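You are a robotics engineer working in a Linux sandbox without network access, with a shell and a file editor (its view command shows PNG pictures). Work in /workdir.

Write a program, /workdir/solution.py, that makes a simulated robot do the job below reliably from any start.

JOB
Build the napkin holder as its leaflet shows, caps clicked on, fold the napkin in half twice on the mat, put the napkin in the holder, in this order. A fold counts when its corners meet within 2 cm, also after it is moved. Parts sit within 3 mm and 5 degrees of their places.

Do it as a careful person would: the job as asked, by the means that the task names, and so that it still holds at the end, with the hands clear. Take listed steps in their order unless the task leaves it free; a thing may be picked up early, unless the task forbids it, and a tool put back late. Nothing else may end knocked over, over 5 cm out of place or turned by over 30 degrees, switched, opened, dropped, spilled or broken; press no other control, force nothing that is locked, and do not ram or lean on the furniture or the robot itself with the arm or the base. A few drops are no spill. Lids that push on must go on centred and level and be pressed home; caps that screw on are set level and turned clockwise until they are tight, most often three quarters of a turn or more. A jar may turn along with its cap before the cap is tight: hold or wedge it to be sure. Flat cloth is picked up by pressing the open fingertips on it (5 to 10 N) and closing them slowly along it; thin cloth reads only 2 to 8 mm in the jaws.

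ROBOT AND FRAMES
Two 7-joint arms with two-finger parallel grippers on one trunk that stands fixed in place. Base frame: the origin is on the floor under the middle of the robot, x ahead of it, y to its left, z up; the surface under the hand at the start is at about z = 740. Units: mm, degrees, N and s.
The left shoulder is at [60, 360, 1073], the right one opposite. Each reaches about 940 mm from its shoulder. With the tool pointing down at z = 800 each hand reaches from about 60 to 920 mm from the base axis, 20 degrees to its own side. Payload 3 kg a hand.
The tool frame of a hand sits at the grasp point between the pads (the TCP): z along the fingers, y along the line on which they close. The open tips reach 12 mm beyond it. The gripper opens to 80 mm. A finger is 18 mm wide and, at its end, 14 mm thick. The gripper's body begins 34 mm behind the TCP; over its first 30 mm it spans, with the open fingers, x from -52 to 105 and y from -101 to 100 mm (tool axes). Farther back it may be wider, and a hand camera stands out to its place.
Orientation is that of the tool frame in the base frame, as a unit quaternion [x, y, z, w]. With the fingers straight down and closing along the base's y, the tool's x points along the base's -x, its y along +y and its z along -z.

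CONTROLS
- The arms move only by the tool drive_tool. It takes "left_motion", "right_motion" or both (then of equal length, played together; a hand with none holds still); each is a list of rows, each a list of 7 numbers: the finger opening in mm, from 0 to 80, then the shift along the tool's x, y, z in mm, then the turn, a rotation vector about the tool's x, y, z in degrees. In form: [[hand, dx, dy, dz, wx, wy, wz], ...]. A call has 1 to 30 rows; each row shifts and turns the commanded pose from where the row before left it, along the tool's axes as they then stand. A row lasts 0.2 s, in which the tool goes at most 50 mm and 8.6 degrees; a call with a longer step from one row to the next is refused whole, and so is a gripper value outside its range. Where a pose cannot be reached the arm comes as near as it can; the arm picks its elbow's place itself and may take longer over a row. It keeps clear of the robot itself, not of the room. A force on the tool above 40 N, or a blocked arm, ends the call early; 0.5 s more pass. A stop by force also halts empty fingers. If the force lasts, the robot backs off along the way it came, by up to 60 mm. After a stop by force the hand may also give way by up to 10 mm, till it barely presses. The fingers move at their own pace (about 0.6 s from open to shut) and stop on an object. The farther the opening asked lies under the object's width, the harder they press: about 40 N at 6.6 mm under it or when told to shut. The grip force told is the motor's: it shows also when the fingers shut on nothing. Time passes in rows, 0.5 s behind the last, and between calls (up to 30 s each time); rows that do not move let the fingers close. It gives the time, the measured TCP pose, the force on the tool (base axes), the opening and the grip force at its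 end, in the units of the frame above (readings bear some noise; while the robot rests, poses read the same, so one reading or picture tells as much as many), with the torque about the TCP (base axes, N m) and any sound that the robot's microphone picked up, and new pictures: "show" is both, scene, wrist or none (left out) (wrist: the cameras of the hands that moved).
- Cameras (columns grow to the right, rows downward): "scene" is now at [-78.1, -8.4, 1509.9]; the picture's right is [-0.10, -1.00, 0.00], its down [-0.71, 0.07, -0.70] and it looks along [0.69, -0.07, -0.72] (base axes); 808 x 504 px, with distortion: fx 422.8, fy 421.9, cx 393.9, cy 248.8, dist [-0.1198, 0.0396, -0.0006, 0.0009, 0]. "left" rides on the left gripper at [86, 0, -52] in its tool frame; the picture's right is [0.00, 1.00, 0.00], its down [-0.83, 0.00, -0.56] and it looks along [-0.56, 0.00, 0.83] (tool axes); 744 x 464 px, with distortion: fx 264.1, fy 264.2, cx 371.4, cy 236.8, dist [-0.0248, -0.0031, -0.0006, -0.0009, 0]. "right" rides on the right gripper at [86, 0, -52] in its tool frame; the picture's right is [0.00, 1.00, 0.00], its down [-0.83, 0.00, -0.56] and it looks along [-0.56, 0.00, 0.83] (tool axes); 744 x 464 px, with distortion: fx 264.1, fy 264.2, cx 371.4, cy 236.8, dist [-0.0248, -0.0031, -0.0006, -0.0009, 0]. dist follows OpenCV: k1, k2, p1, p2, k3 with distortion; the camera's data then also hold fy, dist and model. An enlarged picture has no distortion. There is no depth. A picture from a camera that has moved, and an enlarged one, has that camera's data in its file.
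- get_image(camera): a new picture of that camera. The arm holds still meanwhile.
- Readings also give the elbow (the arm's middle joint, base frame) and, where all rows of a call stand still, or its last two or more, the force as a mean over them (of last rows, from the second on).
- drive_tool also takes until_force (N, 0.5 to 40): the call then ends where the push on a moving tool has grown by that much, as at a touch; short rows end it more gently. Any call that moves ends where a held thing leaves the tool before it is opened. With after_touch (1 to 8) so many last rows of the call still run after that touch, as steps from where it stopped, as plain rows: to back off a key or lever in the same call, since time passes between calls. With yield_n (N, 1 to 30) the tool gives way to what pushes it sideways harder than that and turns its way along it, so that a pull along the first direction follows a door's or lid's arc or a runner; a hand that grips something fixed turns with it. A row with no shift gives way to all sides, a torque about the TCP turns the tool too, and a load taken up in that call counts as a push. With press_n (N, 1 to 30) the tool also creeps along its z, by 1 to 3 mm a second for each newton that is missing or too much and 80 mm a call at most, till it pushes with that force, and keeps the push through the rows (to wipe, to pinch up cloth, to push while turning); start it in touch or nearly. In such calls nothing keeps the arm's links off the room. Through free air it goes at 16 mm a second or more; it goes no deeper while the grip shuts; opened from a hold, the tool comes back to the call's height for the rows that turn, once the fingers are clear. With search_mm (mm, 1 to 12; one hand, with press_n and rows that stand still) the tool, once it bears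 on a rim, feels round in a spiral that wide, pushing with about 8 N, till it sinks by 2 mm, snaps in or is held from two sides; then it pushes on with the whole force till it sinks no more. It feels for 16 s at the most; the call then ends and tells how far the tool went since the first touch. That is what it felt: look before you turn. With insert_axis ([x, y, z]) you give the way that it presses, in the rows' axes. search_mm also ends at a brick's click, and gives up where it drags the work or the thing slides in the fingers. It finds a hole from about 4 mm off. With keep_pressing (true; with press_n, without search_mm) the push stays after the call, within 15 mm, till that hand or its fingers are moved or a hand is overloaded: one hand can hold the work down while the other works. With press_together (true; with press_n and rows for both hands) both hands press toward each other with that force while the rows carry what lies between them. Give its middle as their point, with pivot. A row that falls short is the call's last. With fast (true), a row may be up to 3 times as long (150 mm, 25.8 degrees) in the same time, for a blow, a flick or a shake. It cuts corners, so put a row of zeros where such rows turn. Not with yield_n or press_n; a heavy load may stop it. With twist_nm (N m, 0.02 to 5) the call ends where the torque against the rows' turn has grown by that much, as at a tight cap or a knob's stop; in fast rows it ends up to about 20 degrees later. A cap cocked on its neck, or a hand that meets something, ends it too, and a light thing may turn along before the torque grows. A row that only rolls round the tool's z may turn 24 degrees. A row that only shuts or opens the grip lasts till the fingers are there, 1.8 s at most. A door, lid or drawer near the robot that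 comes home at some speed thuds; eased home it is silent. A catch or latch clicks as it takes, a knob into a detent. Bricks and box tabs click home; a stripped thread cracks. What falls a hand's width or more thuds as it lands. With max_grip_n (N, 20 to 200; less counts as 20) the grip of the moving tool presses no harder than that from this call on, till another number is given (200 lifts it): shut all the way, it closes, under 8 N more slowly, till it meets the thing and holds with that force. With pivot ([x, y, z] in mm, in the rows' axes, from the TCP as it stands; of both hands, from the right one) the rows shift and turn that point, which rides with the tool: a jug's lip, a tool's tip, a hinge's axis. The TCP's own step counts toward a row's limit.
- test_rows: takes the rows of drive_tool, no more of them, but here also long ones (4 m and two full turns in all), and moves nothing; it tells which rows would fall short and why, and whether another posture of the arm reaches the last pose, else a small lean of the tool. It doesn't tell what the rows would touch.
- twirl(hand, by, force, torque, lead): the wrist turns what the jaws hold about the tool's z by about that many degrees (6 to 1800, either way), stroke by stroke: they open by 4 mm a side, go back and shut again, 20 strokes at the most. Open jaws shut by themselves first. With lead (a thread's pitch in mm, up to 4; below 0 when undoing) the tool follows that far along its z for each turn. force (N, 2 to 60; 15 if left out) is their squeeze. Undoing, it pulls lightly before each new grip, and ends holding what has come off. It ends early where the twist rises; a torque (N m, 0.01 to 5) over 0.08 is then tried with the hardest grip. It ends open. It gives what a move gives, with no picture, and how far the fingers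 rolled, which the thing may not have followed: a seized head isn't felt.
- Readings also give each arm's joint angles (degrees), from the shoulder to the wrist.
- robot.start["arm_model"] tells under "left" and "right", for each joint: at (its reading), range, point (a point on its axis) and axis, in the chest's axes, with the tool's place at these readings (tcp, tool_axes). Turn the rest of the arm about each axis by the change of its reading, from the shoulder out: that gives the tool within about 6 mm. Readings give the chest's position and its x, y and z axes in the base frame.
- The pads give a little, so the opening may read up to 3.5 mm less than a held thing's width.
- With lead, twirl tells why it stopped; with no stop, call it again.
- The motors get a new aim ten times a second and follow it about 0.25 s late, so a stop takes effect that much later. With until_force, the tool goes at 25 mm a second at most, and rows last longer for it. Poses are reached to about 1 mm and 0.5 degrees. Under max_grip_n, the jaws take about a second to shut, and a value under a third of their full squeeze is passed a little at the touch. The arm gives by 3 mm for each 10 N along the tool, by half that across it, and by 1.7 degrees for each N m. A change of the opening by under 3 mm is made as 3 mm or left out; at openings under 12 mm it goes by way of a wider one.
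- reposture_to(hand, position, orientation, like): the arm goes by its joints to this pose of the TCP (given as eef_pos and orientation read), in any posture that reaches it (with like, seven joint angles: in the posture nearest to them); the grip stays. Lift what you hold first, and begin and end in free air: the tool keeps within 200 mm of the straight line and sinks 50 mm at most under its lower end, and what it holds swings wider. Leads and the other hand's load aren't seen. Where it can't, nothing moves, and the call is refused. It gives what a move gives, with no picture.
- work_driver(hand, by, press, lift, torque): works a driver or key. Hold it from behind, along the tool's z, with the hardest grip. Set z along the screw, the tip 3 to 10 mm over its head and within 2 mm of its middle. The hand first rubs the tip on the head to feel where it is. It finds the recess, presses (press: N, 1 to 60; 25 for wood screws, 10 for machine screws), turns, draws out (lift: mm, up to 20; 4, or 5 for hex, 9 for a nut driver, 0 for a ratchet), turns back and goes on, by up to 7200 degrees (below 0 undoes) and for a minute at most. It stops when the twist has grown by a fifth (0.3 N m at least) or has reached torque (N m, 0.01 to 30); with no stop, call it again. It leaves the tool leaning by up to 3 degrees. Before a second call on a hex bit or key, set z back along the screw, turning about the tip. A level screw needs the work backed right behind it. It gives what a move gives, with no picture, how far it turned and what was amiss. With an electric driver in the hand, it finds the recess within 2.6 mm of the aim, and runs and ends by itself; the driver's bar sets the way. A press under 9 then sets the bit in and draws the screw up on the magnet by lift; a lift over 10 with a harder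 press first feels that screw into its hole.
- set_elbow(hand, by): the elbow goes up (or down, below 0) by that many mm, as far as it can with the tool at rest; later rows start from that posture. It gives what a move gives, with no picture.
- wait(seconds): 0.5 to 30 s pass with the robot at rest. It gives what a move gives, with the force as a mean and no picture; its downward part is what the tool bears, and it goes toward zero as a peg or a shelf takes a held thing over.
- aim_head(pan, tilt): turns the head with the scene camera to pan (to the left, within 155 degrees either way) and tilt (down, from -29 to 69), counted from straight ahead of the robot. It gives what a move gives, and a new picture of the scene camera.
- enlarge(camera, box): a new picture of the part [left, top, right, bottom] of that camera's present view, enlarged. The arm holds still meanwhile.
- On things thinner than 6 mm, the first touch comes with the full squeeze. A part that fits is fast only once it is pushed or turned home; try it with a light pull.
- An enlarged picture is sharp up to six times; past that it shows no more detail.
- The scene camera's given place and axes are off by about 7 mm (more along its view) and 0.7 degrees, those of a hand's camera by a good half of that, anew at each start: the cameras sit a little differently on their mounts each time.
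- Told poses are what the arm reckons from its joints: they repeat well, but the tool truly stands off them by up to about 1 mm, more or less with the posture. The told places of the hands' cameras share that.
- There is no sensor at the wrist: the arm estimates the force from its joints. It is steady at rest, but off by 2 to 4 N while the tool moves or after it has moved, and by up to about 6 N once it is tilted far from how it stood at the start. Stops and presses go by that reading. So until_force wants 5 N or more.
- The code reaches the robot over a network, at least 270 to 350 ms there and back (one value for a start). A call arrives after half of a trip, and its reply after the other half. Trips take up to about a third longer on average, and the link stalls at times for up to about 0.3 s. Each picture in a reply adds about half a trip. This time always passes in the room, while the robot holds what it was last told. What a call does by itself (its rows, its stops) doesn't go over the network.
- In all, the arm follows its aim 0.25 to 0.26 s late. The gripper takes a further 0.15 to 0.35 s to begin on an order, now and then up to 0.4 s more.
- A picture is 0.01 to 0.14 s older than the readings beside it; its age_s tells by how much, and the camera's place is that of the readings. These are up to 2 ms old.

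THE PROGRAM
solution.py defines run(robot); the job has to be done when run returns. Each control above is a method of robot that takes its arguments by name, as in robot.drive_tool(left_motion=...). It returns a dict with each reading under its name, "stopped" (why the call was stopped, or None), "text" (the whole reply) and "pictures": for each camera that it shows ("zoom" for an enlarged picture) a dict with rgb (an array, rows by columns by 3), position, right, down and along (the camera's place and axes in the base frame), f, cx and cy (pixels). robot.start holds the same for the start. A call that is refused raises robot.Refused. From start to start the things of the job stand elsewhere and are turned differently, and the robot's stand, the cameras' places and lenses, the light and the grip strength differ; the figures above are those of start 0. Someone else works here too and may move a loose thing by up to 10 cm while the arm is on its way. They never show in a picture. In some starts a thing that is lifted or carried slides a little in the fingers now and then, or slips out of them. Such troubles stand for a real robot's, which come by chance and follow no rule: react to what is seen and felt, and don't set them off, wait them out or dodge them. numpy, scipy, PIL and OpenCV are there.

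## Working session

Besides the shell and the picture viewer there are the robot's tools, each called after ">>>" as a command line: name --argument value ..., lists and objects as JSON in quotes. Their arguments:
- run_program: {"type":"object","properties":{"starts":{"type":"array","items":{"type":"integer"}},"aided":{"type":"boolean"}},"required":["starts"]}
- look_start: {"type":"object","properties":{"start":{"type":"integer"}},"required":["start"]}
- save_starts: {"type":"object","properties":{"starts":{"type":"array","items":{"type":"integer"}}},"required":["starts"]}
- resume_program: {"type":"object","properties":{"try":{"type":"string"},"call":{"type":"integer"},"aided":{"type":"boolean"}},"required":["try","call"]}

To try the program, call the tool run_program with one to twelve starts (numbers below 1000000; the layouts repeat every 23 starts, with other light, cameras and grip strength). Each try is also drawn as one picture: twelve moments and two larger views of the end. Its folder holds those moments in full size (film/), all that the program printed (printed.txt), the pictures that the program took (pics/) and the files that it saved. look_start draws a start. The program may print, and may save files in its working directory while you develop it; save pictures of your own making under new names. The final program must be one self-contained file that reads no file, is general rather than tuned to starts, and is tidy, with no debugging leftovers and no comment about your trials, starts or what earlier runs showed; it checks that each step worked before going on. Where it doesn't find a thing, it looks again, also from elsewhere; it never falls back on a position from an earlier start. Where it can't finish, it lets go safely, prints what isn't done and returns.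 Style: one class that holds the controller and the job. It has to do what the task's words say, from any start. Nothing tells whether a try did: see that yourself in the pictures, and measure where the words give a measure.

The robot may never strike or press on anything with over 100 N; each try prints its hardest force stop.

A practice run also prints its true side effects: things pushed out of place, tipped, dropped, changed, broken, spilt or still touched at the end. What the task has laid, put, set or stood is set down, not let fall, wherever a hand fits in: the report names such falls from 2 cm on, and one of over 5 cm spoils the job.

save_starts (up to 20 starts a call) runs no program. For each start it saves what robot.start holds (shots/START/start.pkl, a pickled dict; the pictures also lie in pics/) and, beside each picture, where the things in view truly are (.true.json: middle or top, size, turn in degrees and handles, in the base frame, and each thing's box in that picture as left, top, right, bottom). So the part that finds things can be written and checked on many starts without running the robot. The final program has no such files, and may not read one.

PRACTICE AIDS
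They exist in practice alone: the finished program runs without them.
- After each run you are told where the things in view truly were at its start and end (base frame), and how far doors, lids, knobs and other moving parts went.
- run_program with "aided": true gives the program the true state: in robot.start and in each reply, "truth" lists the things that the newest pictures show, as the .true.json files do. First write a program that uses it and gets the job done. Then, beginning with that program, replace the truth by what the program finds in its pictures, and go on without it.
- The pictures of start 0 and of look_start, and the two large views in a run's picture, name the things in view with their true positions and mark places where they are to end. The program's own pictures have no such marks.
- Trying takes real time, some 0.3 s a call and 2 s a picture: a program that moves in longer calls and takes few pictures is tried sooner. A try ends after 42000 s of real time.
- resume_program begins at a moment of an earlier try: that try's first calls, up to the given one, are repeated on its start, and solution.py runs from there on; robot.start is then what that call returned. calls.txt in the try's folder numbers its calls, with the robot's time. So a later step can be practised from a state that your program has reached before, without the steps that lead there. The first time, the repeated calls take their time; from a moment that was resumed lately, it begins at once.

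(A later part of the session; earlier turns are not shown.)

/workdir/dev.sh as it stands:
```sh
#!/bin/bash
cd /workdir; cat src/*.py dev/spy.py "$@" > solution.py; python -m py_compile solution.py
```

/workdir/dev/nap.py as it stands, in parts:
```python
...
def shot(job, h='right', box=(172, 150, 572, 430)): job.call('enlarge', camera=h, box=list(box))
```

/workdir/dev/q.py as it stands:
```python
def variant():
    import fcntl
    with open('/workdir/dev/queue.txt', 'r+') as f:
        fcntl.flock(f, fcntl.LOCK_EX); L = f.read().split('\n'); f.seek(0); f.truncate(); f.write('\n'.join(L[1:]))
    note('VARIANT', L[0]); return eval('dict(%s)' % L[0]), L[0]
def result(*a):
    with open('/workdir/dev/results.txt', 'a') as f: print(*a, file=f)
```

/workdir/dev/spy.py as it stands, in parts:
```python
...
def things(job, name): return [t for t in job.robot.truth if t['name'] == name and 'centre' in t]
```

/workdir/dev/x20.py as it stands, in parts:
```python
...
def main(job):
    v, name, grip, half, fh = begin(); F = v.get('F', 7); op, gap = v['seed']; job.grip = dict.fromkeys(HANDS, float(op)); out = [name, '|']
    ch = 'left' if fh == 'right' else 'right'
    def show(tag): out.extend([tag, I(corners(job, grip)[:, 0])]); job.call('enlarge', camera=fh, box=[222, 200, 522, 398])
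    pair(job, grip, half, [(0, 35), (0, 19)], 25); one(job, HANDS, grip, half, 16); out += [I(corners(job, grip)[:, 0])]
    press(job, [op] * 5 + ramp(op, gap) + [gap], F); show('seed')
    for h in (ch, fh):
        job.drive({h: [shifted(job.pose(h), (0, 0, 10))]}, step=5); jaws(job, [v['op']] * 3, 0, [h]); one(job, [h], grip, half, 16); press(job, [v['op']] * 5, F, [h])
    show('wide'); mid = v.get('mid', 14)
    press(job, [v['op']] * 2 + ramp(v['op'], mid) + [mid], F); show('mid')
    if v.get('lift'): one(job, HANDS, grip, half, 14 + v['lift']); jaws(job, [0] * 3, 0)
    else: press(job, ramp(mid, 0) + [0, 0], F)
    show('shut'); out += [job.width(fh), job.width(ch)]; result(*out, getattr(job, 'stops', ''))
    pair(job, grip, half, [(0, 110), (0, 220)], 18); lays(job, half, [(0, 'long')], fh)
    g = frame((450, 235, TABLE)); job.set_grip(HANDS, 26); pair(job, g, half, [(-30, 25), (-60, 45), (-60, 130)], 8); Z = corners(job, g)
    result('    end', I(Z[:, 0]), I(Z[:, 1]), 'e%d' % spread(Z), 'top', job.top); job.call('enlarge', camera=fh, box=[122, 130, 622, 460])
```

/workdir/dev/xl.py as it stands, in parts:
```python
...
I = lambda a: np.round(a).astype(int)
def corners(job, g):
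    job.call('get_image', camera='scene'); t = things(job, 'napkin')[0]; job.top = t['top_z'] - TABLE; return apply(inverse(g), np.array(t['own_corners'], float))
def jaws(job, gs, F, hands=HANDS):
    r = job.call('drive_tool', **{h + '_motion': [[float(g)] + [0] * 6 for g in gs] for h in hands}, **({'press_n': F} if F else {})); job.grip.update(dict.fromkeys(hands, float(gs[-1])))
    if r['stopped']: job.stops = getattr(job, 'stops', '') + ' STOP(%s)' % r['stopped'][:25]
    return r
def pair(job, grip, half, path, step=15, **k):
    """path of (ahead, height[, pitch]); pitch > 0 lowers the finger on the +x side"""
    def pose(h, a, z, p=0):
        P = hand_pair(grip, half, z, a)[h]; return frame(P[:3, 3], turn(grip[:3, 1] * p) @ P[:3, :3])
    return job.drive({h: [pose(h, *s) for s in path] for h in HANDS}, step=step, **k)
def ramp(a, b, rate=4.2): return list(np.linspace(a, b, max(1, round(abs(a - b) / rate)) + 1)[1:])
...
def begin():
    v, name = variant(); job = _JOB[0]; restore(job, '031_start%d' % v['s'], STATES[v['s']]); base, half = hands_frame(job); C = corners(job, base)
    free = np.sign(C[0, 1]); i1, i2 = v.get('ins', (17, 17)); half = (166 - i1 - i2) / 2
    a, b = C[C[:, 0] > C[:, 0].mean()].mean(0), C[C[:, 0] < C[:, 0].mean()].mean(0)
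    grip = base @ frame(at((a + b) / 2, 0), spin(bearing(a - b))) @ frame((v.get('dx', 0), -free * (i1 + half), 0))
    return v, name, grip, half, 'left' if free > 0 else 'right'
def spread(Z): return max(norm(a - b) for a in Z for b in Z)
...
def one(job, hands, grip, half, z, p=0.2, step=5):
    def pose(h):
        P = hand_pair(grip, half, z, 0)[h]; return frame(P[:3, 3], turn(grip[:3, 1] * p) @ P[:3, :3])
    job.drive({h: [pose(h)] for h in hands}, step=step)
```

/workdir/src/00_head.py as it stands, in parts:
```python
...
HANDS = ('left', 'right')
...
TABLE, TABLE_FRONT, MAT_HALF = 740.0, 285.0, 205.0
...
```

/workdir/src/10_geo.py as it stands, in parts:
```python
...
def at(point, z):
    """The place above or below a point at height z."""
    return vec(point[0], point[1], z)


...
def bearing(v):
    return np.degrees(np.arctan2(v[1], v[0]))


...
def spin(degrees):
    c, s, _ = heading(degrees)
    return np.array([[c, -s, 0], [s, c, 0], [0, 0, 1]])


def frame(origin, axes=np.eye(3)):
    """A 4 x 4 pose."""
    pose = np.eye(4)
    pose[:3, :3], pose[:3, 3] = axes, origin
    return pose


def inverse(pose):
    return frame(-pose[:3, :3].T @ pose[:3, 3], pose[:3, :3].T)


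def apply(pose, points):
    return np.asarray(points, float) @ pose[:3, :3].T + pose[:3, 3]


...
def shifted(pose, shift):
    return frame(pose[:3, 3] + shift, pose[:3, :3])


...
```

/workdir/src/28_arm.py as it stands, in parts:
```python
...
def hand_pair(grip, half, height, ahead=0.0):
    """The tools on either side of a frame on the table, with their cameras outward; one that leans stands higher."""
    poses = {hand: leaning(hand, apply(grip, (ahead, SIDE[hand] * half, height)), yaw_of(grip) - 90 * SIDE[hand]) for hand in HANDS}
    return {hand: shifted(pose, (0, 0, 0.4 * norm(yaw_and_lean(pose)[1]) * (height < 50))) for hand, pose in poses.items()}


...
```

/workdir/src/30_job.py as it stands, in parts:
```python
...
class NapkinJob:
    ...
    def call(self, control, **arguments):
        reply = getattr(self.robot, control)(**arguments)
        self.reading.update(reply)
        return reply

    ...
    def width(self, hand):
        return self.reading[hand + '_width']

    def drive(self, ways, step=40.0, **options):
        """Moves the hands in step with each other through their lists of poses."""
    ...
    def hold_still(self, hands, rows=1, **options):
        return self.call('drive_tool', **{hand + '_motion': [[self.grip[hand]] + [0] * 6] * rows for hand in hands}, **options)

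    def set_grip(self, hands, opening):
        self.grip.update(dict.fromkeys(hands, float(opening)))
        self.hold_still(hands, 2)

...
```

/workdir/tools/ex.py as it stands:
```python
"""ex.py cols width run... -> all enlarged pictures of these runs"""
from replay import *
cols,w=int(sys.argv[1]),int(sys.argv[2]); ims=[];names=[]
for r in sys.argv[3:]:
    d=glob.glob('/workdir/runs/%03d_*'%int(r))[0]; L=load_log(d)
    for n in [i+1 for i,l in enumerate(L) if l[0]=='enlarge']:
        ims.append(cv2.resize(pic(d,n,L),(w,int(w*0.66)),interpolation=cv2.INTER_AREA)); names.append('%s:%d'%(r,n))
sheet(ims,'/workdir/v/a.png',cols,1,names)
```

>>> resume_program --try "031_start83" --call 62 --aided true

```text
start 83: the program ran to its end; ended at 230 s after 36 calls; force stops 0; side effects: none; picture: runs/100_start83/film.png
truly, at the start (base frame, mm): holder middle [559.0, -82.0, 768.0], turned -89.0 degrees; snowflake panel middle [642.0, -272.0, 764.0], turned -12.0 degrees; lettered panel middle [635.0, -307.0, 764.0], turned -12.0 degrees; snowflake panel middle [627.0, -343.0, 764.0], turned -12.0 degrees; lettered panel middle [620.0, -378.0, 764.0], turned -12.0 degrees; snow cap middle [728.0, -23.0, 750.0], turned -96.0 degrees; snow cap middle [792.0, -44.0, 750.0], turned 73.0 degrees; snow cap middle [817.0, -157.0, 750.0], turned -86.0 degrees; snow cap middle [785.0, -285.0, 750.0], turned -114.0 degrees; napkin middle [763.0, 321.0, 741.0], its own corners [[564.0, 449.0, 741.0], [633.0, 123.0, 741.0], [961.0, 199.0, 741.0], [894.0, 511.0, 741.0]], 98% lying open; mat top [710.0, 260.0, 740.0], turned 90.0 degrees; holder top [559.0, -82.0, 748.0], turned 91.0 degrees; panel rest middle [631.0, -325.0, 748.0], turned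 -102.0 degrees; long snowflake arm middle [585.0, -472.0, 746.0], turned -3.0 degrees; long snowflake arm middle [585.0, -538.0, 746.0], turned 1.0 degrees; long snowflake arm middle [735.0, -472.0, 746.0], turned 3.0 degrees
truly, at the end (base frame, mm): holder middle [559.0, -82.0, 768.0], turned -89.0 degrees; snow cap middle [728.0, -23.0, 750.0], turned -96.0 degrees; snow cap middle [792.0, -44.0, 750.0], turned 73.0 degrees; snow cap middle [817.0, -157.0, 750.0], turned -86.0 degrees; napkin middle [487.0, 233.0, 744.0], its own corners [[582.0, 165.0, 743.0], [570.0, 160.0, 741.0], [557.0, 149.0, 741.0], [563.0, 151.0, 742.0]], 26% lying open; mat top [710.0, 260.0, 740.0], turned 90.0 degrees; holder top [559.0, -82.0, 748.0], turned 91.0 degrees
calls 36 time 229
```

```bash
cd /workdir && cat dev/results.txt; cd tools && python ex.py 6 300 98 99 100
```

```text
s=70,dx=1,seed=(38,14),op=80 | [ 168 -168 -167  162] seed [ 157 -154 -152  149] wide [ 160 -155 -153  152] mid [ 127 -123 -120  119] shut [ 125 -118 -114  116] 3.1 2.5 
    0 long H [148 138 128 125] lay [133 120 104 113] [-68 -74 -86 -82] e34 w 2.5 3.2
    end [133 121 105 114] [-68 -74 -86 -82] e33 top 27.0
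s=69,dx=1,seed=(38,14),op=80 | [ 169 -168 -167  162] seed [ 158 -154 -153  151] wide [ 158 -156 -154  152] mid [ 127 -124 -122  120] shut [ 123 -121 -117  115] 3.9 3.1 
    0 long H [148 150 130 126] lay [131 131 108 113] [-72 -69 -87 -85] e29 w 3.1 3.6
    end [131 131 109 113] [-72 -69 -87 -85] e28 top 24.0
s=83,dx=1,seed=(38,14),op=80 | [ 168 -168 -167  163] seed [ 158 -155 -153  151] wide [ 158 -156 -154  151] mid [ 126 -124 -122  119] shut [ 122 -118 -116  115] 3.8 2.9 
    0 long H [149 140 131 126] lay [132 120 107 113] [-70 -75 -86 -84] e29 w 2.9 4.2
    end [132 120 107 113] [-70 -75 -86 -84] e29 top 29.0
```

View /workdir/v/a.png

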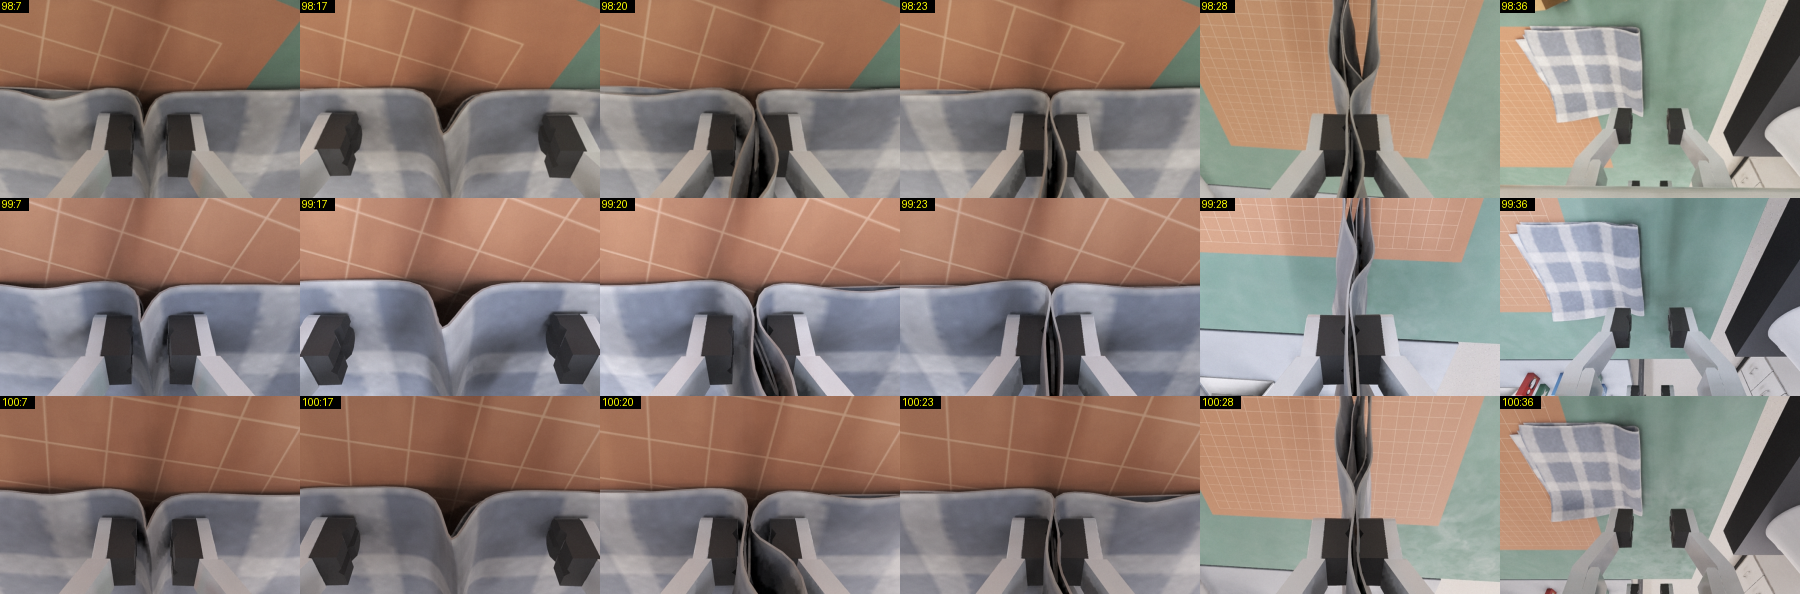

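```bash
cd /workdir && python - <<'EOF'
s=open('dev/x20.py').read()
s=s.replace("out += [I(corners(job, grip)[:, 0])]","pass").replace("; show('seed')","").replace("show('wide'); mid","mid").replace("box=[222, 200, 522, 398]","box=[272, 280, 472, 455]")
s=s.replace("jaws(job, [0] * 3, 0)","jaws(job, [fin] * 3, 0)").replace("ramp(mid, 0) + [0, 0]","ramp(mid, fin) + [fin, fin]").replace("mid = v.get('mid', 14)","mid = v.get('mid', 14); fin = v.get('fin', 0)\n    if v.get('mg'): job.hold_still(HANDS, 1, max_grip_n=v['mg'])")
s=s.replace("result(*out, getattr(job, 'stops', ''))\n","pair(job, grip, half, [(0, 34)], 5); show('up'); out += [job.width(fh), job.width(ch)]; result(*out, getattr(job, 'stops', ''))\n")
s=s.replace("; job.call('enlarge', camera=fh, box=[122, 130, 622, 460])","")
open('dev/x20.py','w').write(s)
EOF
cat > dev/queue.txt <<'EOF'
s=69,dx=1,seed=(38,14),op=80,fin=6
s=69,dx=1,seed=(38,14),op=80,fin=4.5
s=69,dx=1,seed=(38,14),op=80,fin=0,mg=20,lift=5
EOF
: > dev/results.txt; ./dev.sh dev/nap.py dev/q.py dev/xl.py dev/x20.py
```

```text
(no output)
```

>>> resume_program --try "031_start69" --call 63 --aided true

```text
start 69: the program ran to its end; ended at 209 s after 33 calls; force stops 0; side effects: none; picture: runs/101_start69/film.png
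truly, at the start (base frame, mm): holder middle [559.0, -224.0, 768.0], turned -90.0 degrees; snowflake panel middle [542.0, -397.0, 764.0], turned -5.0 degrees; lettered panel middle [539.0, -433.0, 764.0], turned -5.0 degrees; snowflake panel middle [536.0, -469.0, 764.0], turned -5.0 degrees; lettered panel middle [533.0, -505.0, 764.0], turned -5.0 degrees; snow cap middle [799.0, -343.0, 750.0], turned -120.0 degrees; snow cap middle [808.0, -161.0, 750.0], turned -72.0 degrees; snow cap middle [744.0, -294.0, 750.0], turned -70.0 degrees; snow cap middle [723.0, -126.0, 750.0], turned 54.0 degrees; napkin middle [725.0, 180.0, 741.0], its own corners [[540.0, 328.0, 741.0], [576.0, -4.0, 741.0], [910.0, 40.0, 741.0], [874.0, 356.0, 741.0]], 98% lying open; mat top [710.0, 110.0, 740.0], turned 90.0 degrees; holder top [559.0, -224.0, 748.0], turned 90.0 degrees; panel rest middle [537.0, -451.0, 748.0], turned -95.0 degrees; long snowflake arm middle [585.0, -622.0, 746.0], turned -3.0 degrees
truly, at the end (base frame, mm): holder middle [559.0, -224.0, 768.0], turned -90.0 degrees; snow cap middle [808.0, -161.0, 750.0], turned -72.0 degrees; snow cap middle [744.0, -294.0, 750.0], turned -70.0 degrees; snow cap middle [723.0, -126.0, 750.0], turned 54.0 degrees; napkin middle [509.0, 278.0, 746.0], its own corners [[618.0, 262.0, 743.0], [596.0, 260.0, 741.0], [609.0, 252.0, 741.0], [619.0, 257.0, 761.0]], 26% lying open; mat top [710.0, 110.0, 740.0], turned 90.0 degrees; holder top [559.0, -224.0, 748.0], turned 90.0 degrees; star ornament pack middle [550.0, 610.0, 778.0], turned -90.0 degrees; snowflake ornament pack middle [650.0, 610.0, 778.0], turned -84.0 degrees
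calls 33 time 208
```

>>> resume_program --try "031_start69" --call 63 --aided true

```text
start 69: the program ran to its end; ended at 210 s after 33 calls; force stops 0; side effects: none; picture: runs/102_start69/film.png
truly, at the start (base frame, mm): holder middle [559.0, -224.0, 768.0], turned -90.0 degrees; snowflake panel middle [542.0, -397.0, 764.0], turned -5.0 degrees; lettered panel middle [539.0, -433.0, 764.0], turned -5.0 degrees; snowflake panel middle [536.0, -469.0, 764.0], turned -5.0 degrees; lettered panel middle [533.0, -505.0, 764.0], turned -5.0 degrees; snow cap middle [799.0, -343.0, 750.0], turned -120.0 degrees; snow cap middle [808.0, -161.0, 750.0], turned -72.0 degrees; snow cap middle [744.0, -294.0, 750.0], turned -70.0 degrees; snow cap middle [723.0, -126.0, 750.0], turned 54.0 degrees; napkin middle [725.0, 180.0, 741.0], its own corners [[540.0, 328.0, 741.0], [576.0, -4.0, 741.0], [910.0, 40.0, 741.0], [874.0, 356.0, 741.0]], 98% lying open; mat top [710.0, 110.0, 740.0], turned 90.0 degrees; holder top [559.0, -224.0, 748.0], turned 90.0 degrees; panel rest middle [537.0, -451.0, 748.0], turned -95.0 degrees; long snowflake arm middle [585.0, -622.0, 746.0], turned -3.0 degrees
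truly, at the end (base frame, mm): holder middle [559.0, -224.0, 768.0], turned -90.0 degrees; snow cap middle [808.0, -161.0, 750.0], turned -72.0 degrees; snow cap middle [744.0, -294.0, 750.0], turned -70.0 degrees; snow cap middle [723.0, -126.0, 750.0], turned 54.0 degrees; napkin middle [488.0, 232.0, 743.0], its own corners [[585.0, 165.0, 742.0], [583.0, 168.0, 741.0], [561.0, 152.0, 741.0], [564.0, 152.0, 742.0]], 27% lying open; mat top [710.0, 110.0, 740.0], turned 90.0 degrees; holder top [559.0, -224.0, 748.0], turned 90.0 degrees; star ornament pack middle [550.0, 610.0, 778.0], turned -90.0 degrees; snowflake ornament pack middle [650.0, 610.0, 778.0], turned -84.0 degrees
calls 33 time 210
```

>>> resume_program --try "031_start69" --call 63 --aided true

```text
start 69: the program ran to its end; ended at 212 s after 35 calls; force stops 0; side effects: none; picture: runs/103_start69/film.png
truly, at the start (base frame, mm): holder middle [559.0, -224.0, 768.0], turned -90.0 degrees; snowflake panel middle [542.0, -397.0, 764.0], turned -5.0 degrees; lettered panel middle [539.0, -433.0, 764.0], turned -5.0 degrees; snowflake panel middle [536.0, -469.0, 764.0], turned -5.0 degrees; lettered panel middle [533.0, -505.0, 764.0], turned -5.0 degrees; snow cap middle [799.0, -343.0, 750.0], turned -120.0 degrees; snow cap middle [808.0, -161.0, 750.0], turned -72.0 degrees; snow cap middle [744.0, -294.0, 750.0], turned -70.0 degrees; snow cap middle [723.0, -126.0, 750.0], turned 54.0 degrees; napkin middle [725.0, 180.0, 741.0], its own corners [[540.0, 328.0, 741.0], [576.0, -4.0, 741.0], [910.0, 40.0, 741.0], [874.0, 356.0, 741.0]], 98% lying open; mat top [710.0, 110.0, 740.0], turned 90.0 degrees; holder top [559.0, -224.0, 748.0], turned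 90.0 degrees; panel rest middle [537.0, -451.0, 748.0], turned -95.0 degrees; long snowflake arm middle [585.0, -622.0, 746.0], turned -3.0 degrees
truly, at the end (base frame, mm): holder middle [559.0, -224.0, 768.0], turned -90.0 degrees; snow cap middle [808.0, -161.0, 750.0], turned -72.0 degrees; snow cap middle [723.0, -126.0, 750.0], turned 54.0 degrees; napkin middle [488.0, 229.0, 743.0], its own corners [[583.0, 162.0, 742.0], [581.0, 164.0, 741.0], [558.0, 148.0, 741.0], [564.0, 150.0, 742.0]], 27% lying open; mat top [710.0, 110.0, 740.0], turned 90.0 degrees; holder top [559.0, -224.0, 748.0], turned 90.0 degrees; star ornament pack middle [550.0, 610.0, 778.0], turned -90.0 degrees; snowflake ornament pack middle [650.0, 610.0, 778.0], turned -84.0 degrees
calls 35 time 211
```

```bash
cd /workdir && cat dev/results.txt; cd tools && python ex.py 4 360 101 102 103
```

```text
s=69,dx=1,seed=(38,14),op=80,fin=6 | mid [ 128 -120 -119  120] shut [ 129 -119 -117  109] 10.9 6.2 up [ 131 -118 -117  110] 5.9 5.6  STOP(stopped in row 4 (right h)
    0 long H [149 138 131 126] lay [174 150 163 176] [27 24 15 22] e31 w 5.9 5.9
    end [168 146 159 169] [27 25 17 22] e30 top 23.0
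s=69,dx=1,seed=(38,14),op=80,fin=4.5 | mid [ 131 -124 -120  121] shut [ 129 -124 -115  116] 4.2 4.2 up [ 125 -124 -117  111] 4.2 4.2 
    0 long H [149 149 129 124] lay [135 133 111 114] [-70 -67 -83 -83] e27 w 4.5 4.2
    end [135 133 111 114] [-70 -67 -83 -83] e27 top 29.0
s=69,dx=1,seed=(38,14),op=80,fin=0,mg=20,lift=5 | mid [ 132 -123 -120  122] shut [ 129 -126 -117  114] 3.4 2.5 up [ 126 -124 -115  109] 3.4 2.5 
    0 long H [150 150 130 126] lay [133 131 108 114] [-73 -71 -87 -85] e28 w 2.8 3.4
    end [133 131 108 114] [-73 -71 -87 -85] e28 top 26.0
```

View /workdir/v/a.png

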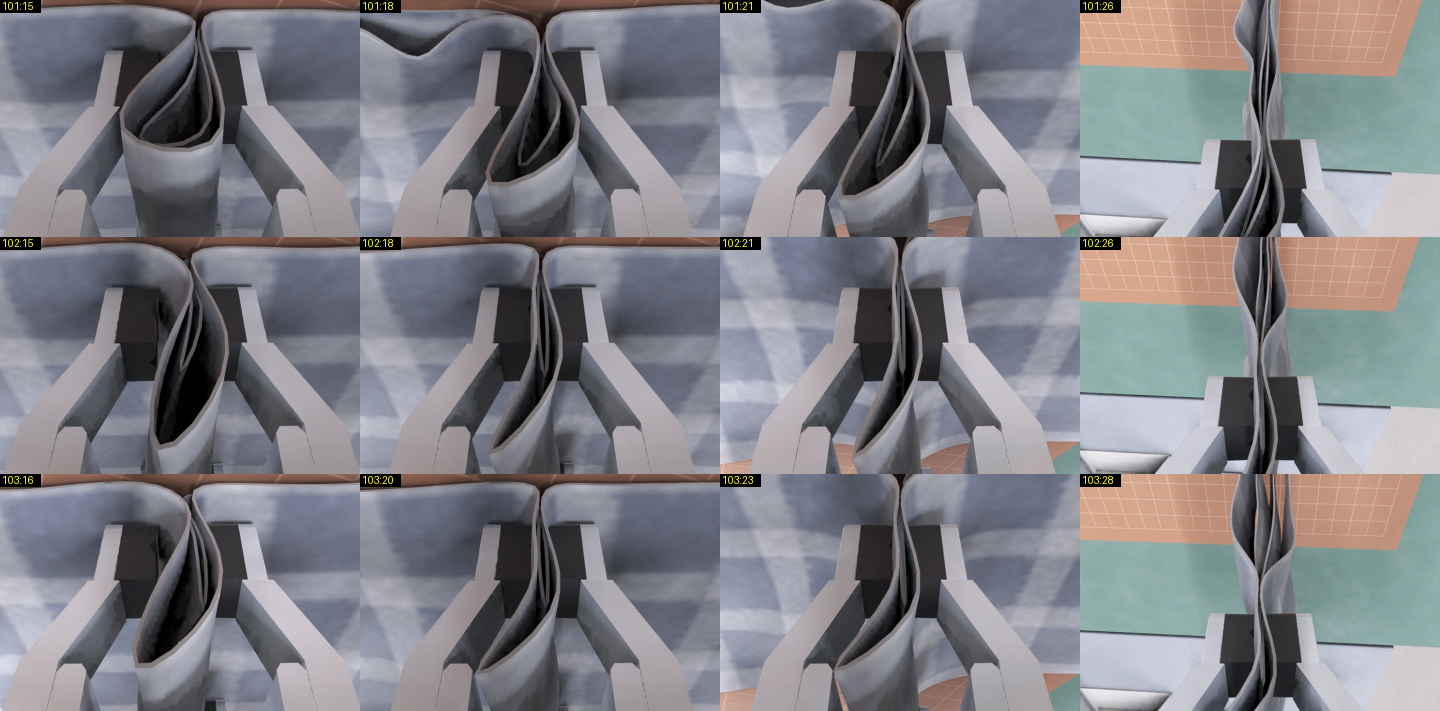

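```bash
cd /workdir && cat > dev/x21.py <<'EOF'
def press2(job, ends, F, n=None, pre=2):
    n = n or max(1, round(max(abs(job.grip[h] - e) for h, e in ends.items()) / 4.2))
    rows = {h + '_motion': [[float(g)] + [0] * 6 for g in [job.grip[h]] * pre + list(np.linspace(job.grip[h], e, n + 1)[1:]) + [e]] for h, e in ends.items()}
    r = job.call('drive_tool', **rows, press_n=F, keep_pressing=True); job.grip.update({h: float(e) for h, e in ends.items()})
    if r['stopped']: job.stops = getattr(job, 'stops', '') + ' STOP(%s)' % r['stopped'][:25]
def finish(job, half, fh, ch, dz, grip, v):
    def P(path, step, g): job.drive({ch: [hand_pair(g, half, z + dz, a)[ch] for a, z in path], fh: [hand_pair(g, half, z, a)[fh] for a, z in path]}, step=step)
    P([(0, 110), (0, 200)], 18, grip); g = frame((440, 235, TABLE)); P([(200, 190)], 20, g); job.hold_still(HANDS, 4); Z = corners(job, g); h = job.pose(fh)[2, 3] - TABLE - Z[:, 2]; H = float(np.median(h))
    job.call('enlarge', camera=fh, box=[272, 230, 472, 455])
    path = [(H + 100, H + 2), (H + 40, H - 18), (H - 17, H - 38), (70, 72), (30, 36), (0, 20)]
    P([(path[0][0], 185), path[0]], 20, g); job.hold_still(HANDS, 4); P(path[1:], 12, g)
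    if dz: job.drive({ch: [hand_pair(g, half, 22, -dz)[ch]]}, step=8)
    job.set_grip(HANDS, 26); dz = 0; P([(-40, 25), (-65, 45), (-65, 130)], 8, g); Z = corners(job, g)
    result('    H', I(h), 'end', I(Z[:, 0]), I(Z[:, 1]), 'e%d' % spread(Z), 'top', job.top)
def main(job):
    v, name, grip, half, fh = begin(); F = v.get('F', 7); op, gap = v.get('seed', (38, 14)); job.grip = dict.fromkeys(HANDS, float(op)); out = [name, '|']
    ch = 'left' if fh == 'right' else 'right'
    def show(tag): out.extend([tag, I(corners(job, grip)[:, 0])]); job.call('enlarge', camera=fh, box=[172, 230, 572, 455])
    pair(job, grip, half, [(0, 35), (0, 19)], 25); one(job, HANDS, grip, half, 16)
    press2(job, {ch: gap, fh: gap}, F, pre=5)
    for h, o in ((ch, v['oc']), (fh, v['of'])):
        job.drive({h: [shifted(job.pose(h), (0, 0, 10))]}, step=5); jaws(job, [o] * 3, 0, [h]); one(job, [h], grip, half, 16); press2(job, {h: o}, F, pre=3)
    press2(job, {ch: 12, fh: max(12, v['of'] - v['oc'] + 12)}, F); show('mid')
    one(job, [ch], grip, half, 19); jaws(job, [0] * 3, 0, [ch])
    if v['lc']: one(job, [ch], grip, half, v['lc']); show('lift')
    if job.grip[fh] > 12: press2(job, {fh: 12}, F)
    one(job, [fh], grip, half, 18); jaws(job, [v.get('fin', 0)] * 3, 0, [fh])
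    show('shut'); out += [job.width(fh), job.width(ch)]; result(*out, getattr(job, 'stops', ''))
    finish(job, half, fh, ch, (v['of'] - v['oc']) / 2, grip, v)
EOF
cat > dev/queue.txt <<'EOF'
s=69,dx=1,oc=47,of=80,lc=45
s=69,dx=1,oc=47,of=80,lc=70
s=69,dx=1,oc=47,of=47,lc=0
EOF
: > dev/results.txt; ./dev.sh dev/nap.py dev/q.py dev/xl.py dev/x21.py
```

```text
(no output)
```

>>> resume_program --try "031_start69" --call 63 --aided true

```text
start 69: the program ran to its end; ended at 228 s after 37 calls; force stops 0; side effects: none; picture: runs/104_start69/film.png
truly, at the start (base frame, mm): holder middle [559.0, -224.0, 768.0], turned -90.0 degrees; snowflake panel middle [542.0, -397.0, 764.0], turned -5.0 degrees; lettered panel middle [539.0, -433.0, 764.0], turned -5.0 degrees; snowflake panel middle [536.0, -469.0, 764.0], turned -5.0 degrees; lettered panel middle [533.0, -505.0, 764.0], turned -5.0 degrees; snow cap middle [799.0, -343.0, 750.0], turned -120.0 degrees; snow cap middle [808.0, -161.0, 750.0], turned -72.0 degrees; snow cap middle [744.0, -294.0, 750.0], turned -70.0 degrees; snow cap middle [723.0, -126.0, 750.0], turned 54.0 degrees; napkin middle [725.0, 180.0, 741.0], its own corners [[540.0, 328.0, 741.0], [576.0, -4.0, 741.0], [910.0, 40.0, 741.0], [874.0, 356.0, 741.0]], 98% lying open; mat top [710.0, 110.0, 740.0], turned 90.0 degrees; holder top [559.0, -224.0, 748.0], turned 90.0 degrees; panel rest middle [537.0, -451.0, 748.0], turned -95.0 degrees; long snowflake arm middle [585.0, -622.0, 746.0], turned -3.0 degrees
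truly, at the end (base frame, mm): holder middle [559.0, -224.0, 768.0], turned -90.0 degrees; snow cap middle [808.0, -161.0, 750.0], turned -72.0 degrees; snow cap middle [723.0, -126.0, 750.0], turned 54.0 degrees; napkin middle [476.0, 227.0, 743.0], its own corners [[571.0, 159.0, 741.0], [556.0, 147.0, 741.0], [547.0, 144.0, 741.0], [550.0, 146.0, 742.0]], 28% lying open; mat top [710.0, 110.0, 740.0], turned 90.0 degrees; holder top [559.0, -224.0, 748.0], turned 90.0 degrees; star ornament pack middle [550.0, 610.0, 778.0], turned -90.0 degrees; snowflake ornament pack middle [650.0, 610.0, 778.0], turned -84.0 degrees
calls 37 time 228
```

>>> resume_program --try "031_start69" --call 63 --aided true

```text
start 69: the program ran to its end; ended at 228 s after 37 calls; force stops 0; side effects: none; picture: runs/105_start69/film.png
truly, at the start (base frame, mm): holder middle [559.0, -224.0, 768.0], turned -90.0 degrees; snowflake panel middle [542.0, -397.0, 764.0], turned -5.0 degrees; lettered panel middle [539.0, -433.0, 764.0], turned -5.0 degrees; snowflake panel middle [536.0, -469.0, 764.0], turned -5.0 degrees; lettered panel middle [533.0, -505.0, 764.0], turned -5.0 degrees; snow cap middle [799.0, -343.0, 750.0], turned -120.0 degrees; snow cap middle [808.0, -161.0, 750.0], turned -72.0 degrees; snow cap middle [744.0, -294.0, 750.0], turned -70.0 degrees; snow cap middle [723.0, -126.0, 750.0], turned 54.0 degrees; napkin middle [725.0, 180.0, 741.0], its own corners [[540.0, 328.0, 741.0], [576.0, -4.0, 741.0], [910.0, 40.0, 741.0], [874.0, 356.0, 741.0]], 98% lying open; mat top [710.0, 110.0, 740.0], turned 90.0 degrees; holder top [559.0, -224.0, 748.0], turned 90.0 degrees; panel rest middle [537.0, -451.0, 748.0], turned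 -95.0 degrees; long snowflake arm middle [585.0, -622.0, 746.0], turned -3.0 degrees
truly, at the end (base frame, mm): holder middle [559.0, -224.0, 768.0], turned -90.0 degrees; snow cap middle [808.0, -161.0, 750.0], turned -72.0 degrees; snow cap middle [723.0, -126.0, 750.0], turned 54.0 degrees; napkin middle [476.0, 230.0, 743.0], its own corners [[560.0, 151.0, 742.0], [556.0, 154.0, 741.0], [550.0, 150.0, 741.0], [556.0, 152.0, 743.0]], 26% lying open; mat top [710.0, 110.0, 740.0], turned 90.0 degrees; holder top [559.0, -224.0, 748.0], turned 90.0 degrees; star ornament pack middle [550.0, 610.0, 778.0], turned -90.0 degrees; snowflake ornament pack middle [650.0, 610.0, 778.0], turned -84.0 degrees
calls 37 time 227
```

>>> resume_program --try "031_start69" --call 63 --aided true

```text
start 69: the program ran to its end; ended at 219 s after 32 calls; force stops 0; side effects: none; picture: runs/106_start69/film.png
truly, at the start (base frame, mm): holder middle [559.0, -224.0, 768.0], turned -90.0 degrees; snowflake panel middle [542.0, -397.0, 764.0], turned -5.0 degrees; lettered panel middle [539.0, -433.0, 764.0], turned -5.0 degrees; snowflake panel middle [536.0, -469.0, 764.0], turned -5.0 degrees; lettered panel middle [533.0, -505.0, 764.0], turned -5.0 degrees; snow cap middle [799.0, -343.0, 750.0], turned -120.0 degrees; snow cap middle [808.0, -161.0, 750.0], turned -72.0 degrees; snow cap middle [744.0, -294.0, 750.0], turned -70.0 degrees; snow cap middle [723.0, -126.0, 750.0], turned 54.0 degrees; napkin middle [725.0, 180.0, 741.0], its own corners [[540.0, 328.0, 741.0], [576.0, -4.0, 741.0], [910.0, 40.0, 741.0], [874.0, 356.0, 741.0]], 98% lying open; mat top [710.0, 110.0, 740.0], turned 90.0 degrees; holder top [559.0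, -224.0, 748.0], turned 90.0 degrees; panel rest middle [537.0, -451.0, 748.0], turned -95.0 degrees; long snowflake arm middle [585.0, -622.0, 746.0], turned -3.0 degrees
truly, at the end (base frame, mm): holder middle [559.0, -224.0, 768.0], turned -90.0 degrees; snow cap middle [808.0, -161.0, 750.0], turned -72.0 degrees; snow cap middle [723.0, -126.0, 750.0], turned 54.0 degrees; napkin middle [496.0, 229.0, 744.0], its own corners [[592.0, 161.0, 741.0], [589.0, 164.0, 741.0], [563.0, 144.0, 741.0], [569.0, 147.0, 742.0]], 28% lying open; mat top [710.0, 110.0, 740.0], turned 90.0 degrees; holder top [559.0, -224.0, 748.0], turned 90.0 degrees; star ornament pack middle [550.0, 610.0, 778.0], turned -90.0 degrees; snowflake ornament pack middle [650.0, 610.0, 778.0], turned -84.0 degrees
calls 32 time 219
```

```bash
cd /workdir && cat dev/results.txt; cd tools && python ex.py 4 400 104 105 106
```

```text
s=69,dx=1,oc=47,of=80,lc=45 | mid [ 143 -137 -135  136] lift [ 142 -137 -134  135] shut [ 125 -118 -116  112] 3.4 3.4 
    H [150 132 130 126] end [131 116 107 110] [-76 -88 -91 -89] e28 top 19.0
s=69,dx=1,oc=47,of=80,lc=70 | mid [ 143 -137 -135  136] lift [ 140 -135 -133  135] shut [ 117 -118 -116  112] 3.9 2.8 
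    H [131 131 129 125] end [120 116 110 116] [-84 -81 -85 -83] e10 top 17.0
s=69,dx=1,oc=47,of=47,lc=0 | mid [ 144 -137 -136  136] shut [ 141 -140 -136  129] 3.4 3.9 
    H [164 166 146 142] end [152 149 123 129] [-74 -71 -91 -88] e33 top 31.0
```

View /workdir/v/a.png

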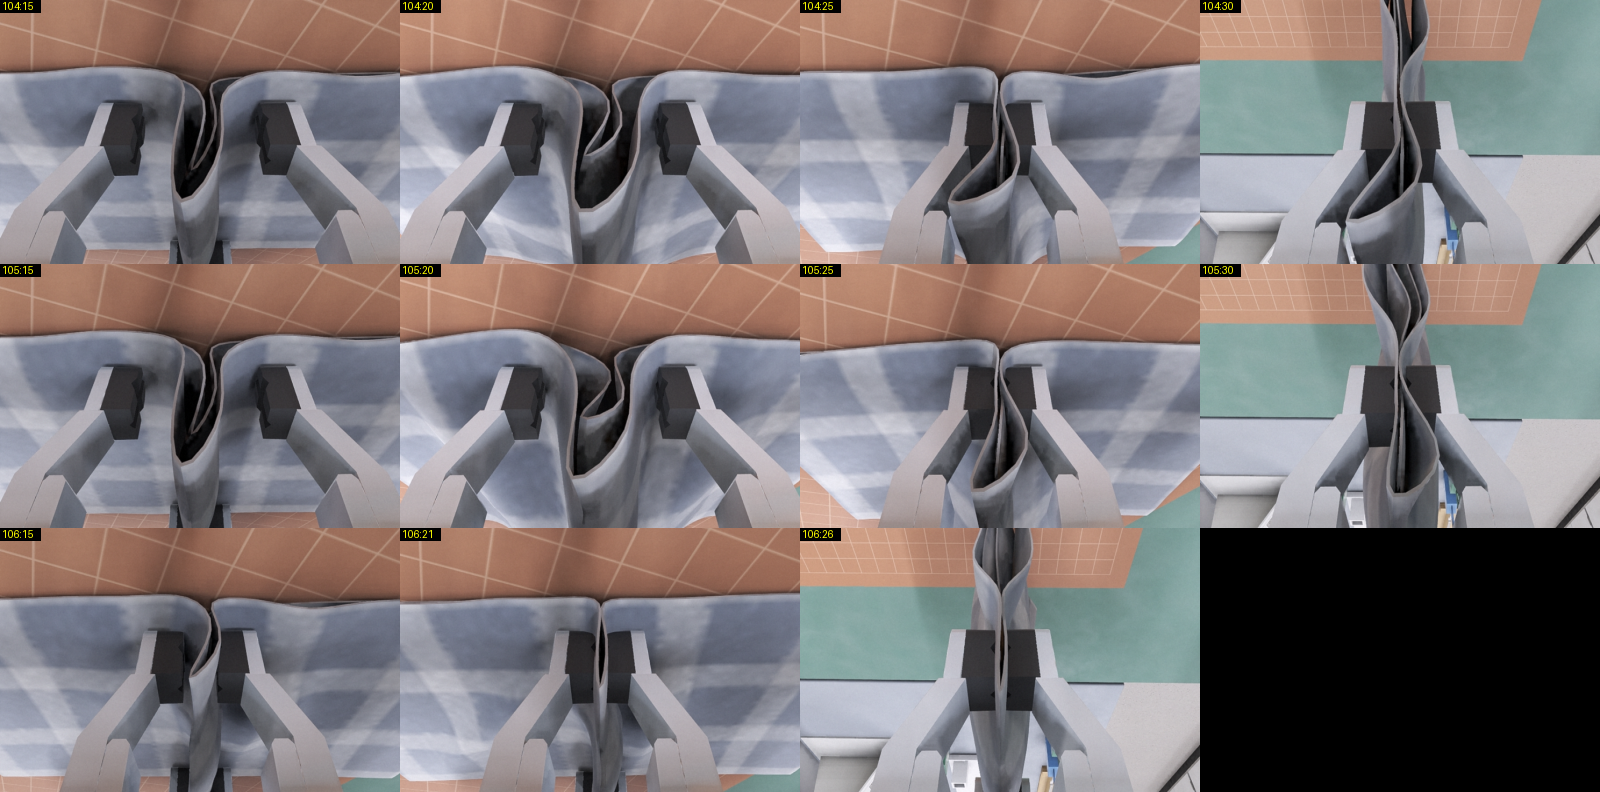

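```bash
cd /workdir && python - <<'EOF'
s=open('dev/x21.py').read()
s=s.replace("    finish(job, half, fh, ch, (v['of'] - v['oc']) / 2, grip, v)\n","""    finish(job, half, fh, ch, (v['of'] - v['oc']) / 2, grip, v)
    for t in v.get('c', ()): carry(job, half, fh, **t)
def carry(job, half, fh, d=62, op=80, p=3, F=7, lift=0):
    g0 = frame((440, 235, TABLE)); Z = corners(job, g0); out = np.array(things(job, 'napkin')[0]['corners'], float); out = apply(inverse(g0), np.c_[out[:, :2], np.full(4, TABLE)])
    a, b = sorted(sorted(out, key=lambda c: c[0])[:2], key=lambda c: c[1]); g = g0 @ frame(at((a + b) / 2, 0), spin(bearing(b - a) - 90)) @ frame((d - op / 2, 0, 0)); job.grip = dict.fromkeys(HANDS, float(op))
    Z0 = corners(job, g); shot = lambda: job.call('enlarge', camera=fh, box=[172, 230, 572, 455])
    pair(job, g, half, [(0, 60, -p), (0, 19, -p)], 25); pair(job, g, half, [(0, 17, -p)], 5); press2(job, dict.fromkeys(HANDS, d * 0.6), F, pre=5); shot()
    press2(job, dict.fromkeys(HANDS, 14), F); shot(); pair(job, g, half, [(0, 17 + lift)], 5); jaws(job, [0] * 3, 0); shot(); w = job.width('left'), job.width('right')
    pair(job, g, half, [(20, 110), (40, 200)], 18); g = g0; pair(job, g, half, [(200, 190)], 20); job.hold_still(HANDS, 4); Z = corners(job, g); h = job.pose(fh)[2, 3] - TABLE - Z[:, 2]; H = float(np.median(h))
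    path = [(H + 100, H + 2), (H + 40, H - 18), (H - 17, H - 38), (70, 72), (30, 36), (0, 20)]
    pair(job, g, half, [(path[0][0], 185), path[0]], 20); job.hold_still(HANDS, 4); pair(job, g, half, path[1:], 12)
    job.set_grip(HANDS, 26); pair(job, g, half, [(-40, 25), (-65, 45), (-65, 130)], 8); Z = corners(job, g); job.call('enlarge', camera=fh, box=[122, 130, 622, 460])
    result('    carry', d, op, p, 'len', I(Z0[:, 0].mean() + d - op / 2), w, 'H', I(h), 'end', I(Z[:, 0]), I(Z[:, 1]), 'e%d' % spread(Z), 'top', job.top, things(job, 'napkin')[0]['lies_open'])
""").replace("; job.call('enlarge', camera=fh, box=[172, 230, 572, 455])\n    pair(job, grip, half, [(0, 35)","; v.get('pics') and job.call('enlarge', camera=fh, box=[172, 230, 572, 455])\n    pair(job, grip, half, [(0, 35)")
open('dev/x21.py','w').write(s)
EOF
cat > dev/queue.txt <<'EOF'
s=70,dx=1,oc=47,of=80,lc=78,c=[dict(d=62)]
s=83,dx=1,oc=47,of=80,lc=78,c=[dict(d=38,op=56)]
s=68,dx=1,oc=47,of=80,lc=78,c=[dict(d=24,op=44)]
EOF
: > dev/results.txt; ./dev.sh dev/nap.py dev/q.py dev/xl.py dev/x21.py
```

```text
(no output)
```

>>> resume_program --try "031_start70" --call 65 --aided true

```text
start 70: the program ran to its end; ended at 298 s after 56 calls; force stops 2, the hardest at 51 N; side effects: none; picture: runs/107_start70/film.png
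truly, at the start (base frame, mm): holder middle [623.0, 5.0, 768.0], turned -85.0 degrees; snowflake panel middle [591.0, -191.0, 764.0], turned -7.0 degrees; lettered panel middle [587.0, -227.0, 764.0], turned -7.0 degrees; snowflake panel middle [582.0, -263.0, 764.0], turned -7.0 degrees; lettered panel middle [578.0, -299.0, 764.0], turned -7.0 degrees; snow cap middle [791.0, -140.0, 750.0], turned -171.0 degrees; snow cap middle [801.0, 12.0, 750.0], turned -178.0 degrees; snow cap middle [788.0, -36.0, 750.0], turned -100.0 degrees; snow cap middle [792.0, -245.0, 750.0], turned 100.0 degrees; napkin middle [692.0, 365.0, 741.0], its own corners [[490.0, 489.0, 741.0], [567.0, 164.0, 741.0], [893.0, 248.0, 741.0], [818.0, 558.0, 741.0]], 98% lying open; mat top [710.0, 360.0, 740.0], turned 90.0 degrees; holder top [623.0, 5.0, 748.0], turned 95.0 degrees; panel rest middle [584.0, -245.0, 748.0], turned -97.0 degrees; long snowflake arm middle [585.0, -372.0, 746.0], turned -3.0 degrees; long snowflake arm middle [585.0, -438.0, 746.0], turned 1.0 degrees; long snowflake arm middle [735.0, -372.0, 746.0], turned 3.0 degrees
truly, at the end (base frame, mm): holder middle [623.0, 5.0, 768.0], turned -85.0 degrees; snowflake panel middle [591.0, -191.0, 764.0], turned -7.0 degrees; lettered panel middle [587.0, -227.0, 764.0], turned -7.0 degrees; snowflake panel middle [582.0, -263.0, 764.0], turned -7.0 degrees; lettered panel middle [578.0, -299.0, 764.0], turned -7.0 degrees; snow cap middle [801.0, 12.0, 750.0], turned -178.0 degrees; snow cap middle [788.0, -36.0, 750.0], turned -100.0 degrees; snow cap middle [792.0, -245.0, 750.0], turned 100.0 degrees; napkin middle [472.0, 225.0, 744.0], its own corners [[539.0, 135.0, 743.0], [540.0, 134.0, 742.0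], [537.0, 129.0, 741.0], [499.0, 124.0, 741.0]], 27% lying open; mat top [710.0, 360.0, 740.0], turned 90.0 degrees; holder top [623.0, 5.0, 748.0], turned 95.0 degrees
calls 56 time 297
```

>>> resume_program --try "031_start83" --call 62 --aided true

```text
start 83: the program ran to its end; ended at 292 s after 56 calls; force stops 0; side effects: none; picture: runs/108_start83/film.png
truly, at the start (base frame, mm): holder middle [559.0, -82.0, 768.0], turned -89.0 degrees; snowflake panel middle [642.0, -272.0, 764.0], turned -12.0 degrees; lettered panel middle [635.0, -307.0, 764.0], turned -12.0 degrees; snowflake panel middle [627.0, -343.0, 764.0], turned -12.0 degrees; lettered panel middle [620.0, -378.0, 764.0], turned -12.0 degrees; snow cap middle [728.0, -23.0, 750.0], turned -96.0 degrees; snow cap middle [792.0, -44.0, 750.0], turned 73.0 degrees; snow cap middle [817.0, -157.0, 750.0], turned -86.0 degrees; snow cap middle [785.0, -285.0, 750.0], turned -114.0 degrees; napkin middle [763.0, 321.0, 741.0], its own corners [[564.0, 449.0, 741.0], [633.0, 123.0, 741.0], [961.0, 199.0, 741.0], [894.0, 511.0, 741.0]], 98% lying open; mat top [710.0, 260.0, 740.0], turned 90.0 degrees; holder top [559.0, -82.0, 748.0], turned 91.0 degrees; panel rest middle [631.0, -325.0, 748.0], turned -102.0 degrees; long snowflake arm middle [585.0, -472.0, 746.0], turned -3.0 degrees; long snowflake arm middle [585.0, -538.0, 746.0], turned 1.0 degrees; long snowflake arm middle [735.0, -472.0, 746.0], turned 3.0 degrees
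truly, at the end (base frame, mm): holder middle [559.0, -82.0, 768.0], turned -89.0 degrees; snowflake panel middle [642.0, -272.0, 764.0], turned -12.0 degrees; snow cap middle [728.0, -23.0, 750.0], turned -96.0 degrees; snow cap middle [792.0, -44.0, 750.0], turned 73.0 degrees; snow cap middle [817.0, -157.0, 750.0], turned -86.0 degrees; napkin middle [499.0, 258.0, 745.0], its own corners [[621.0, 264.0, 741.0], [567.0, 268.0, 740.0], [575.0, 159.0, 741.0], [562.0, 173.0, 742.0]], 31% lying open; mat top [710.0, 260.0, 740.0], turned 90.0 degrees; holder top [559.0, -82.0, 748.0], turned 91.0 degrees
calls 56 time 290
```

>>> resume_program --try "031_start68" --call 65 --aided true

```text
start 68: the program ran to its end; ended at 288 s after 57 calls; force stops 0; side effects: none; picture: runs/109_start68/film.png
truly, at the start (base frame, mm): holder middle [552.0, 14.0, 768.0], turned -90.0 degrees; snowflake panel middle [624.0, -185.0, 764.0], turned 7.0 degrees; lettered panel middle [628.0, -221.0, 764.0], turned 7.0 degrees; snowflake panel middle [632.0, -257.0, 764.0], turned 7.0 degrees; lettered panel middle [637.0, -292.0, 764.0], turned 7.0 degrees; snow cap middle [754.0, 8.0, 750.0], turned -136.0 degrees; snow cap middle [736.0, -58.0, 750.0], turned 61.0 degrees; snow cap middle [788.0, -141.0, 750.0], turned -112.0 degrees; snow cap middle [807.0, -232.0, 750.0], turned 27.0 degrees; napkin middle [719.0, 405.0, 741.0], its own corners [[491.0, 471.0, 741.0], [652.0, 180.0, 741.0], [943.0, 346.0, 741.0], [791.0, 623.0, 741.0]], 98% lying open; mat top [710.0, 360.0, 740.0], turned 90.0 degrees; holder top [552.0, 14.0, 748.0], turned 90.0 degrees; panel rest middle [630.0, -239.0, 748.0], turned -83.0 degrees; long snowflake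 arm middle [585.0, -372.0, 746.0], turned -3.0 degrees; long snowflake arm middle [585.0, -438.0, 746.0], turned 1.0 degrees; long snowflake arm middle [735.0, -372.0, 746.0], turned 3.0 degrees
truly, at the end (base frame, mm): holder middle [552.0, 14.0, 768.0], turned -90.0 degrees; snowflake panel middle [624.0, -185.0, 764.0], turned 7.0 degrees; lettered panel middle [628.0, -221.0, 764.0], turned 7.0 degrees; snowflake panel middle [632.0, -257.0, 764.0], turned 7.0 degrees; lettered panel middle [637.0, -292.0, 764.0], turned 7.0 degrees; snow cap middle [754.0, 8.0, 750.0], turned -136.0 degrees; snow cap middle [736.0, -58.0, 750.0], turned 61.0 degrees; snow cap middle [788.0, -141.0, 750.0], turned -112.0 degrees; snow cap middle [807.0, -232.0, 750.0], turned 27.0 degrees; napkin middle [529.0, 283.0, 749.0], its own corners [[581.0, 343.0, 741.0], [542.0, 315.0, 741.0], [607.0, 172.0, 741.0], [573.0, 165.0, 741.0]], 33% lying open; mat top [710.0, 360.0, 740.0], turned 90.0 degrees; holder top [552.0, 14.0, 748.0], turned 90.0 degrees
calls 57 time 287
```

```bash
cd /workdir && cat dev/results.txt; cd tools && python ex.py 5 340 107 108 109
```

```text
s=70,dx=1,oc=47,of=80,lc=78,c=[dict(d=62)] | mid [ 142 -136 -134  135] lift [ 141 -134 -133  133] shut [ 118 -118 -117  111] 3.8 3.4 
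    H [131 128 123 121] end [105  97  92  99] [ -97  -99 -102  -96] e13 top 18.0
    carry 62 80 3 len 157 (7.9, 7.7) H [130 128 130 107] end [ 99 100  97  59] [-100 -101 -106 -111] e42 top 29.0 0.27
s=83,dx=1,oc=47,of=80,lc=78,c=[dict(d=38,op=56)] | mid [ 142 -137 -135  135] lift [ 138 -136 -134  132] shut [ 127 -114 -116  115] 3.8 4.2 
    H [145 128 124 120] end [132 114 107 113] [-70 -81 -84 -76] e28 top 22.0
    carry 38 56 3 len 161 (5.1, 13.4) H [189 189 165 146] end [181 127 135 122] [ 29  33 -76 -62] e114 top 24.0 0.31
s=68,dx=1,oc=47,of=80,lc=78,c=[dict(d=24,op=44)] | mid [ 142 -134 -133  134] lift [ 141 -135 -135  133] shut [ 125 -114 -113  114] 3.6 1.8 
    H [148 129 125 122] end [126 112 104  90] [-82 -91 -94 -97] e39 top 26.0
    carry 24 44 3 len 163 (1.8, 3.6) H [189 190 182 145] end [141 102 167 133] [108  80 -63 -70] e178 top 36.0 0.33
```

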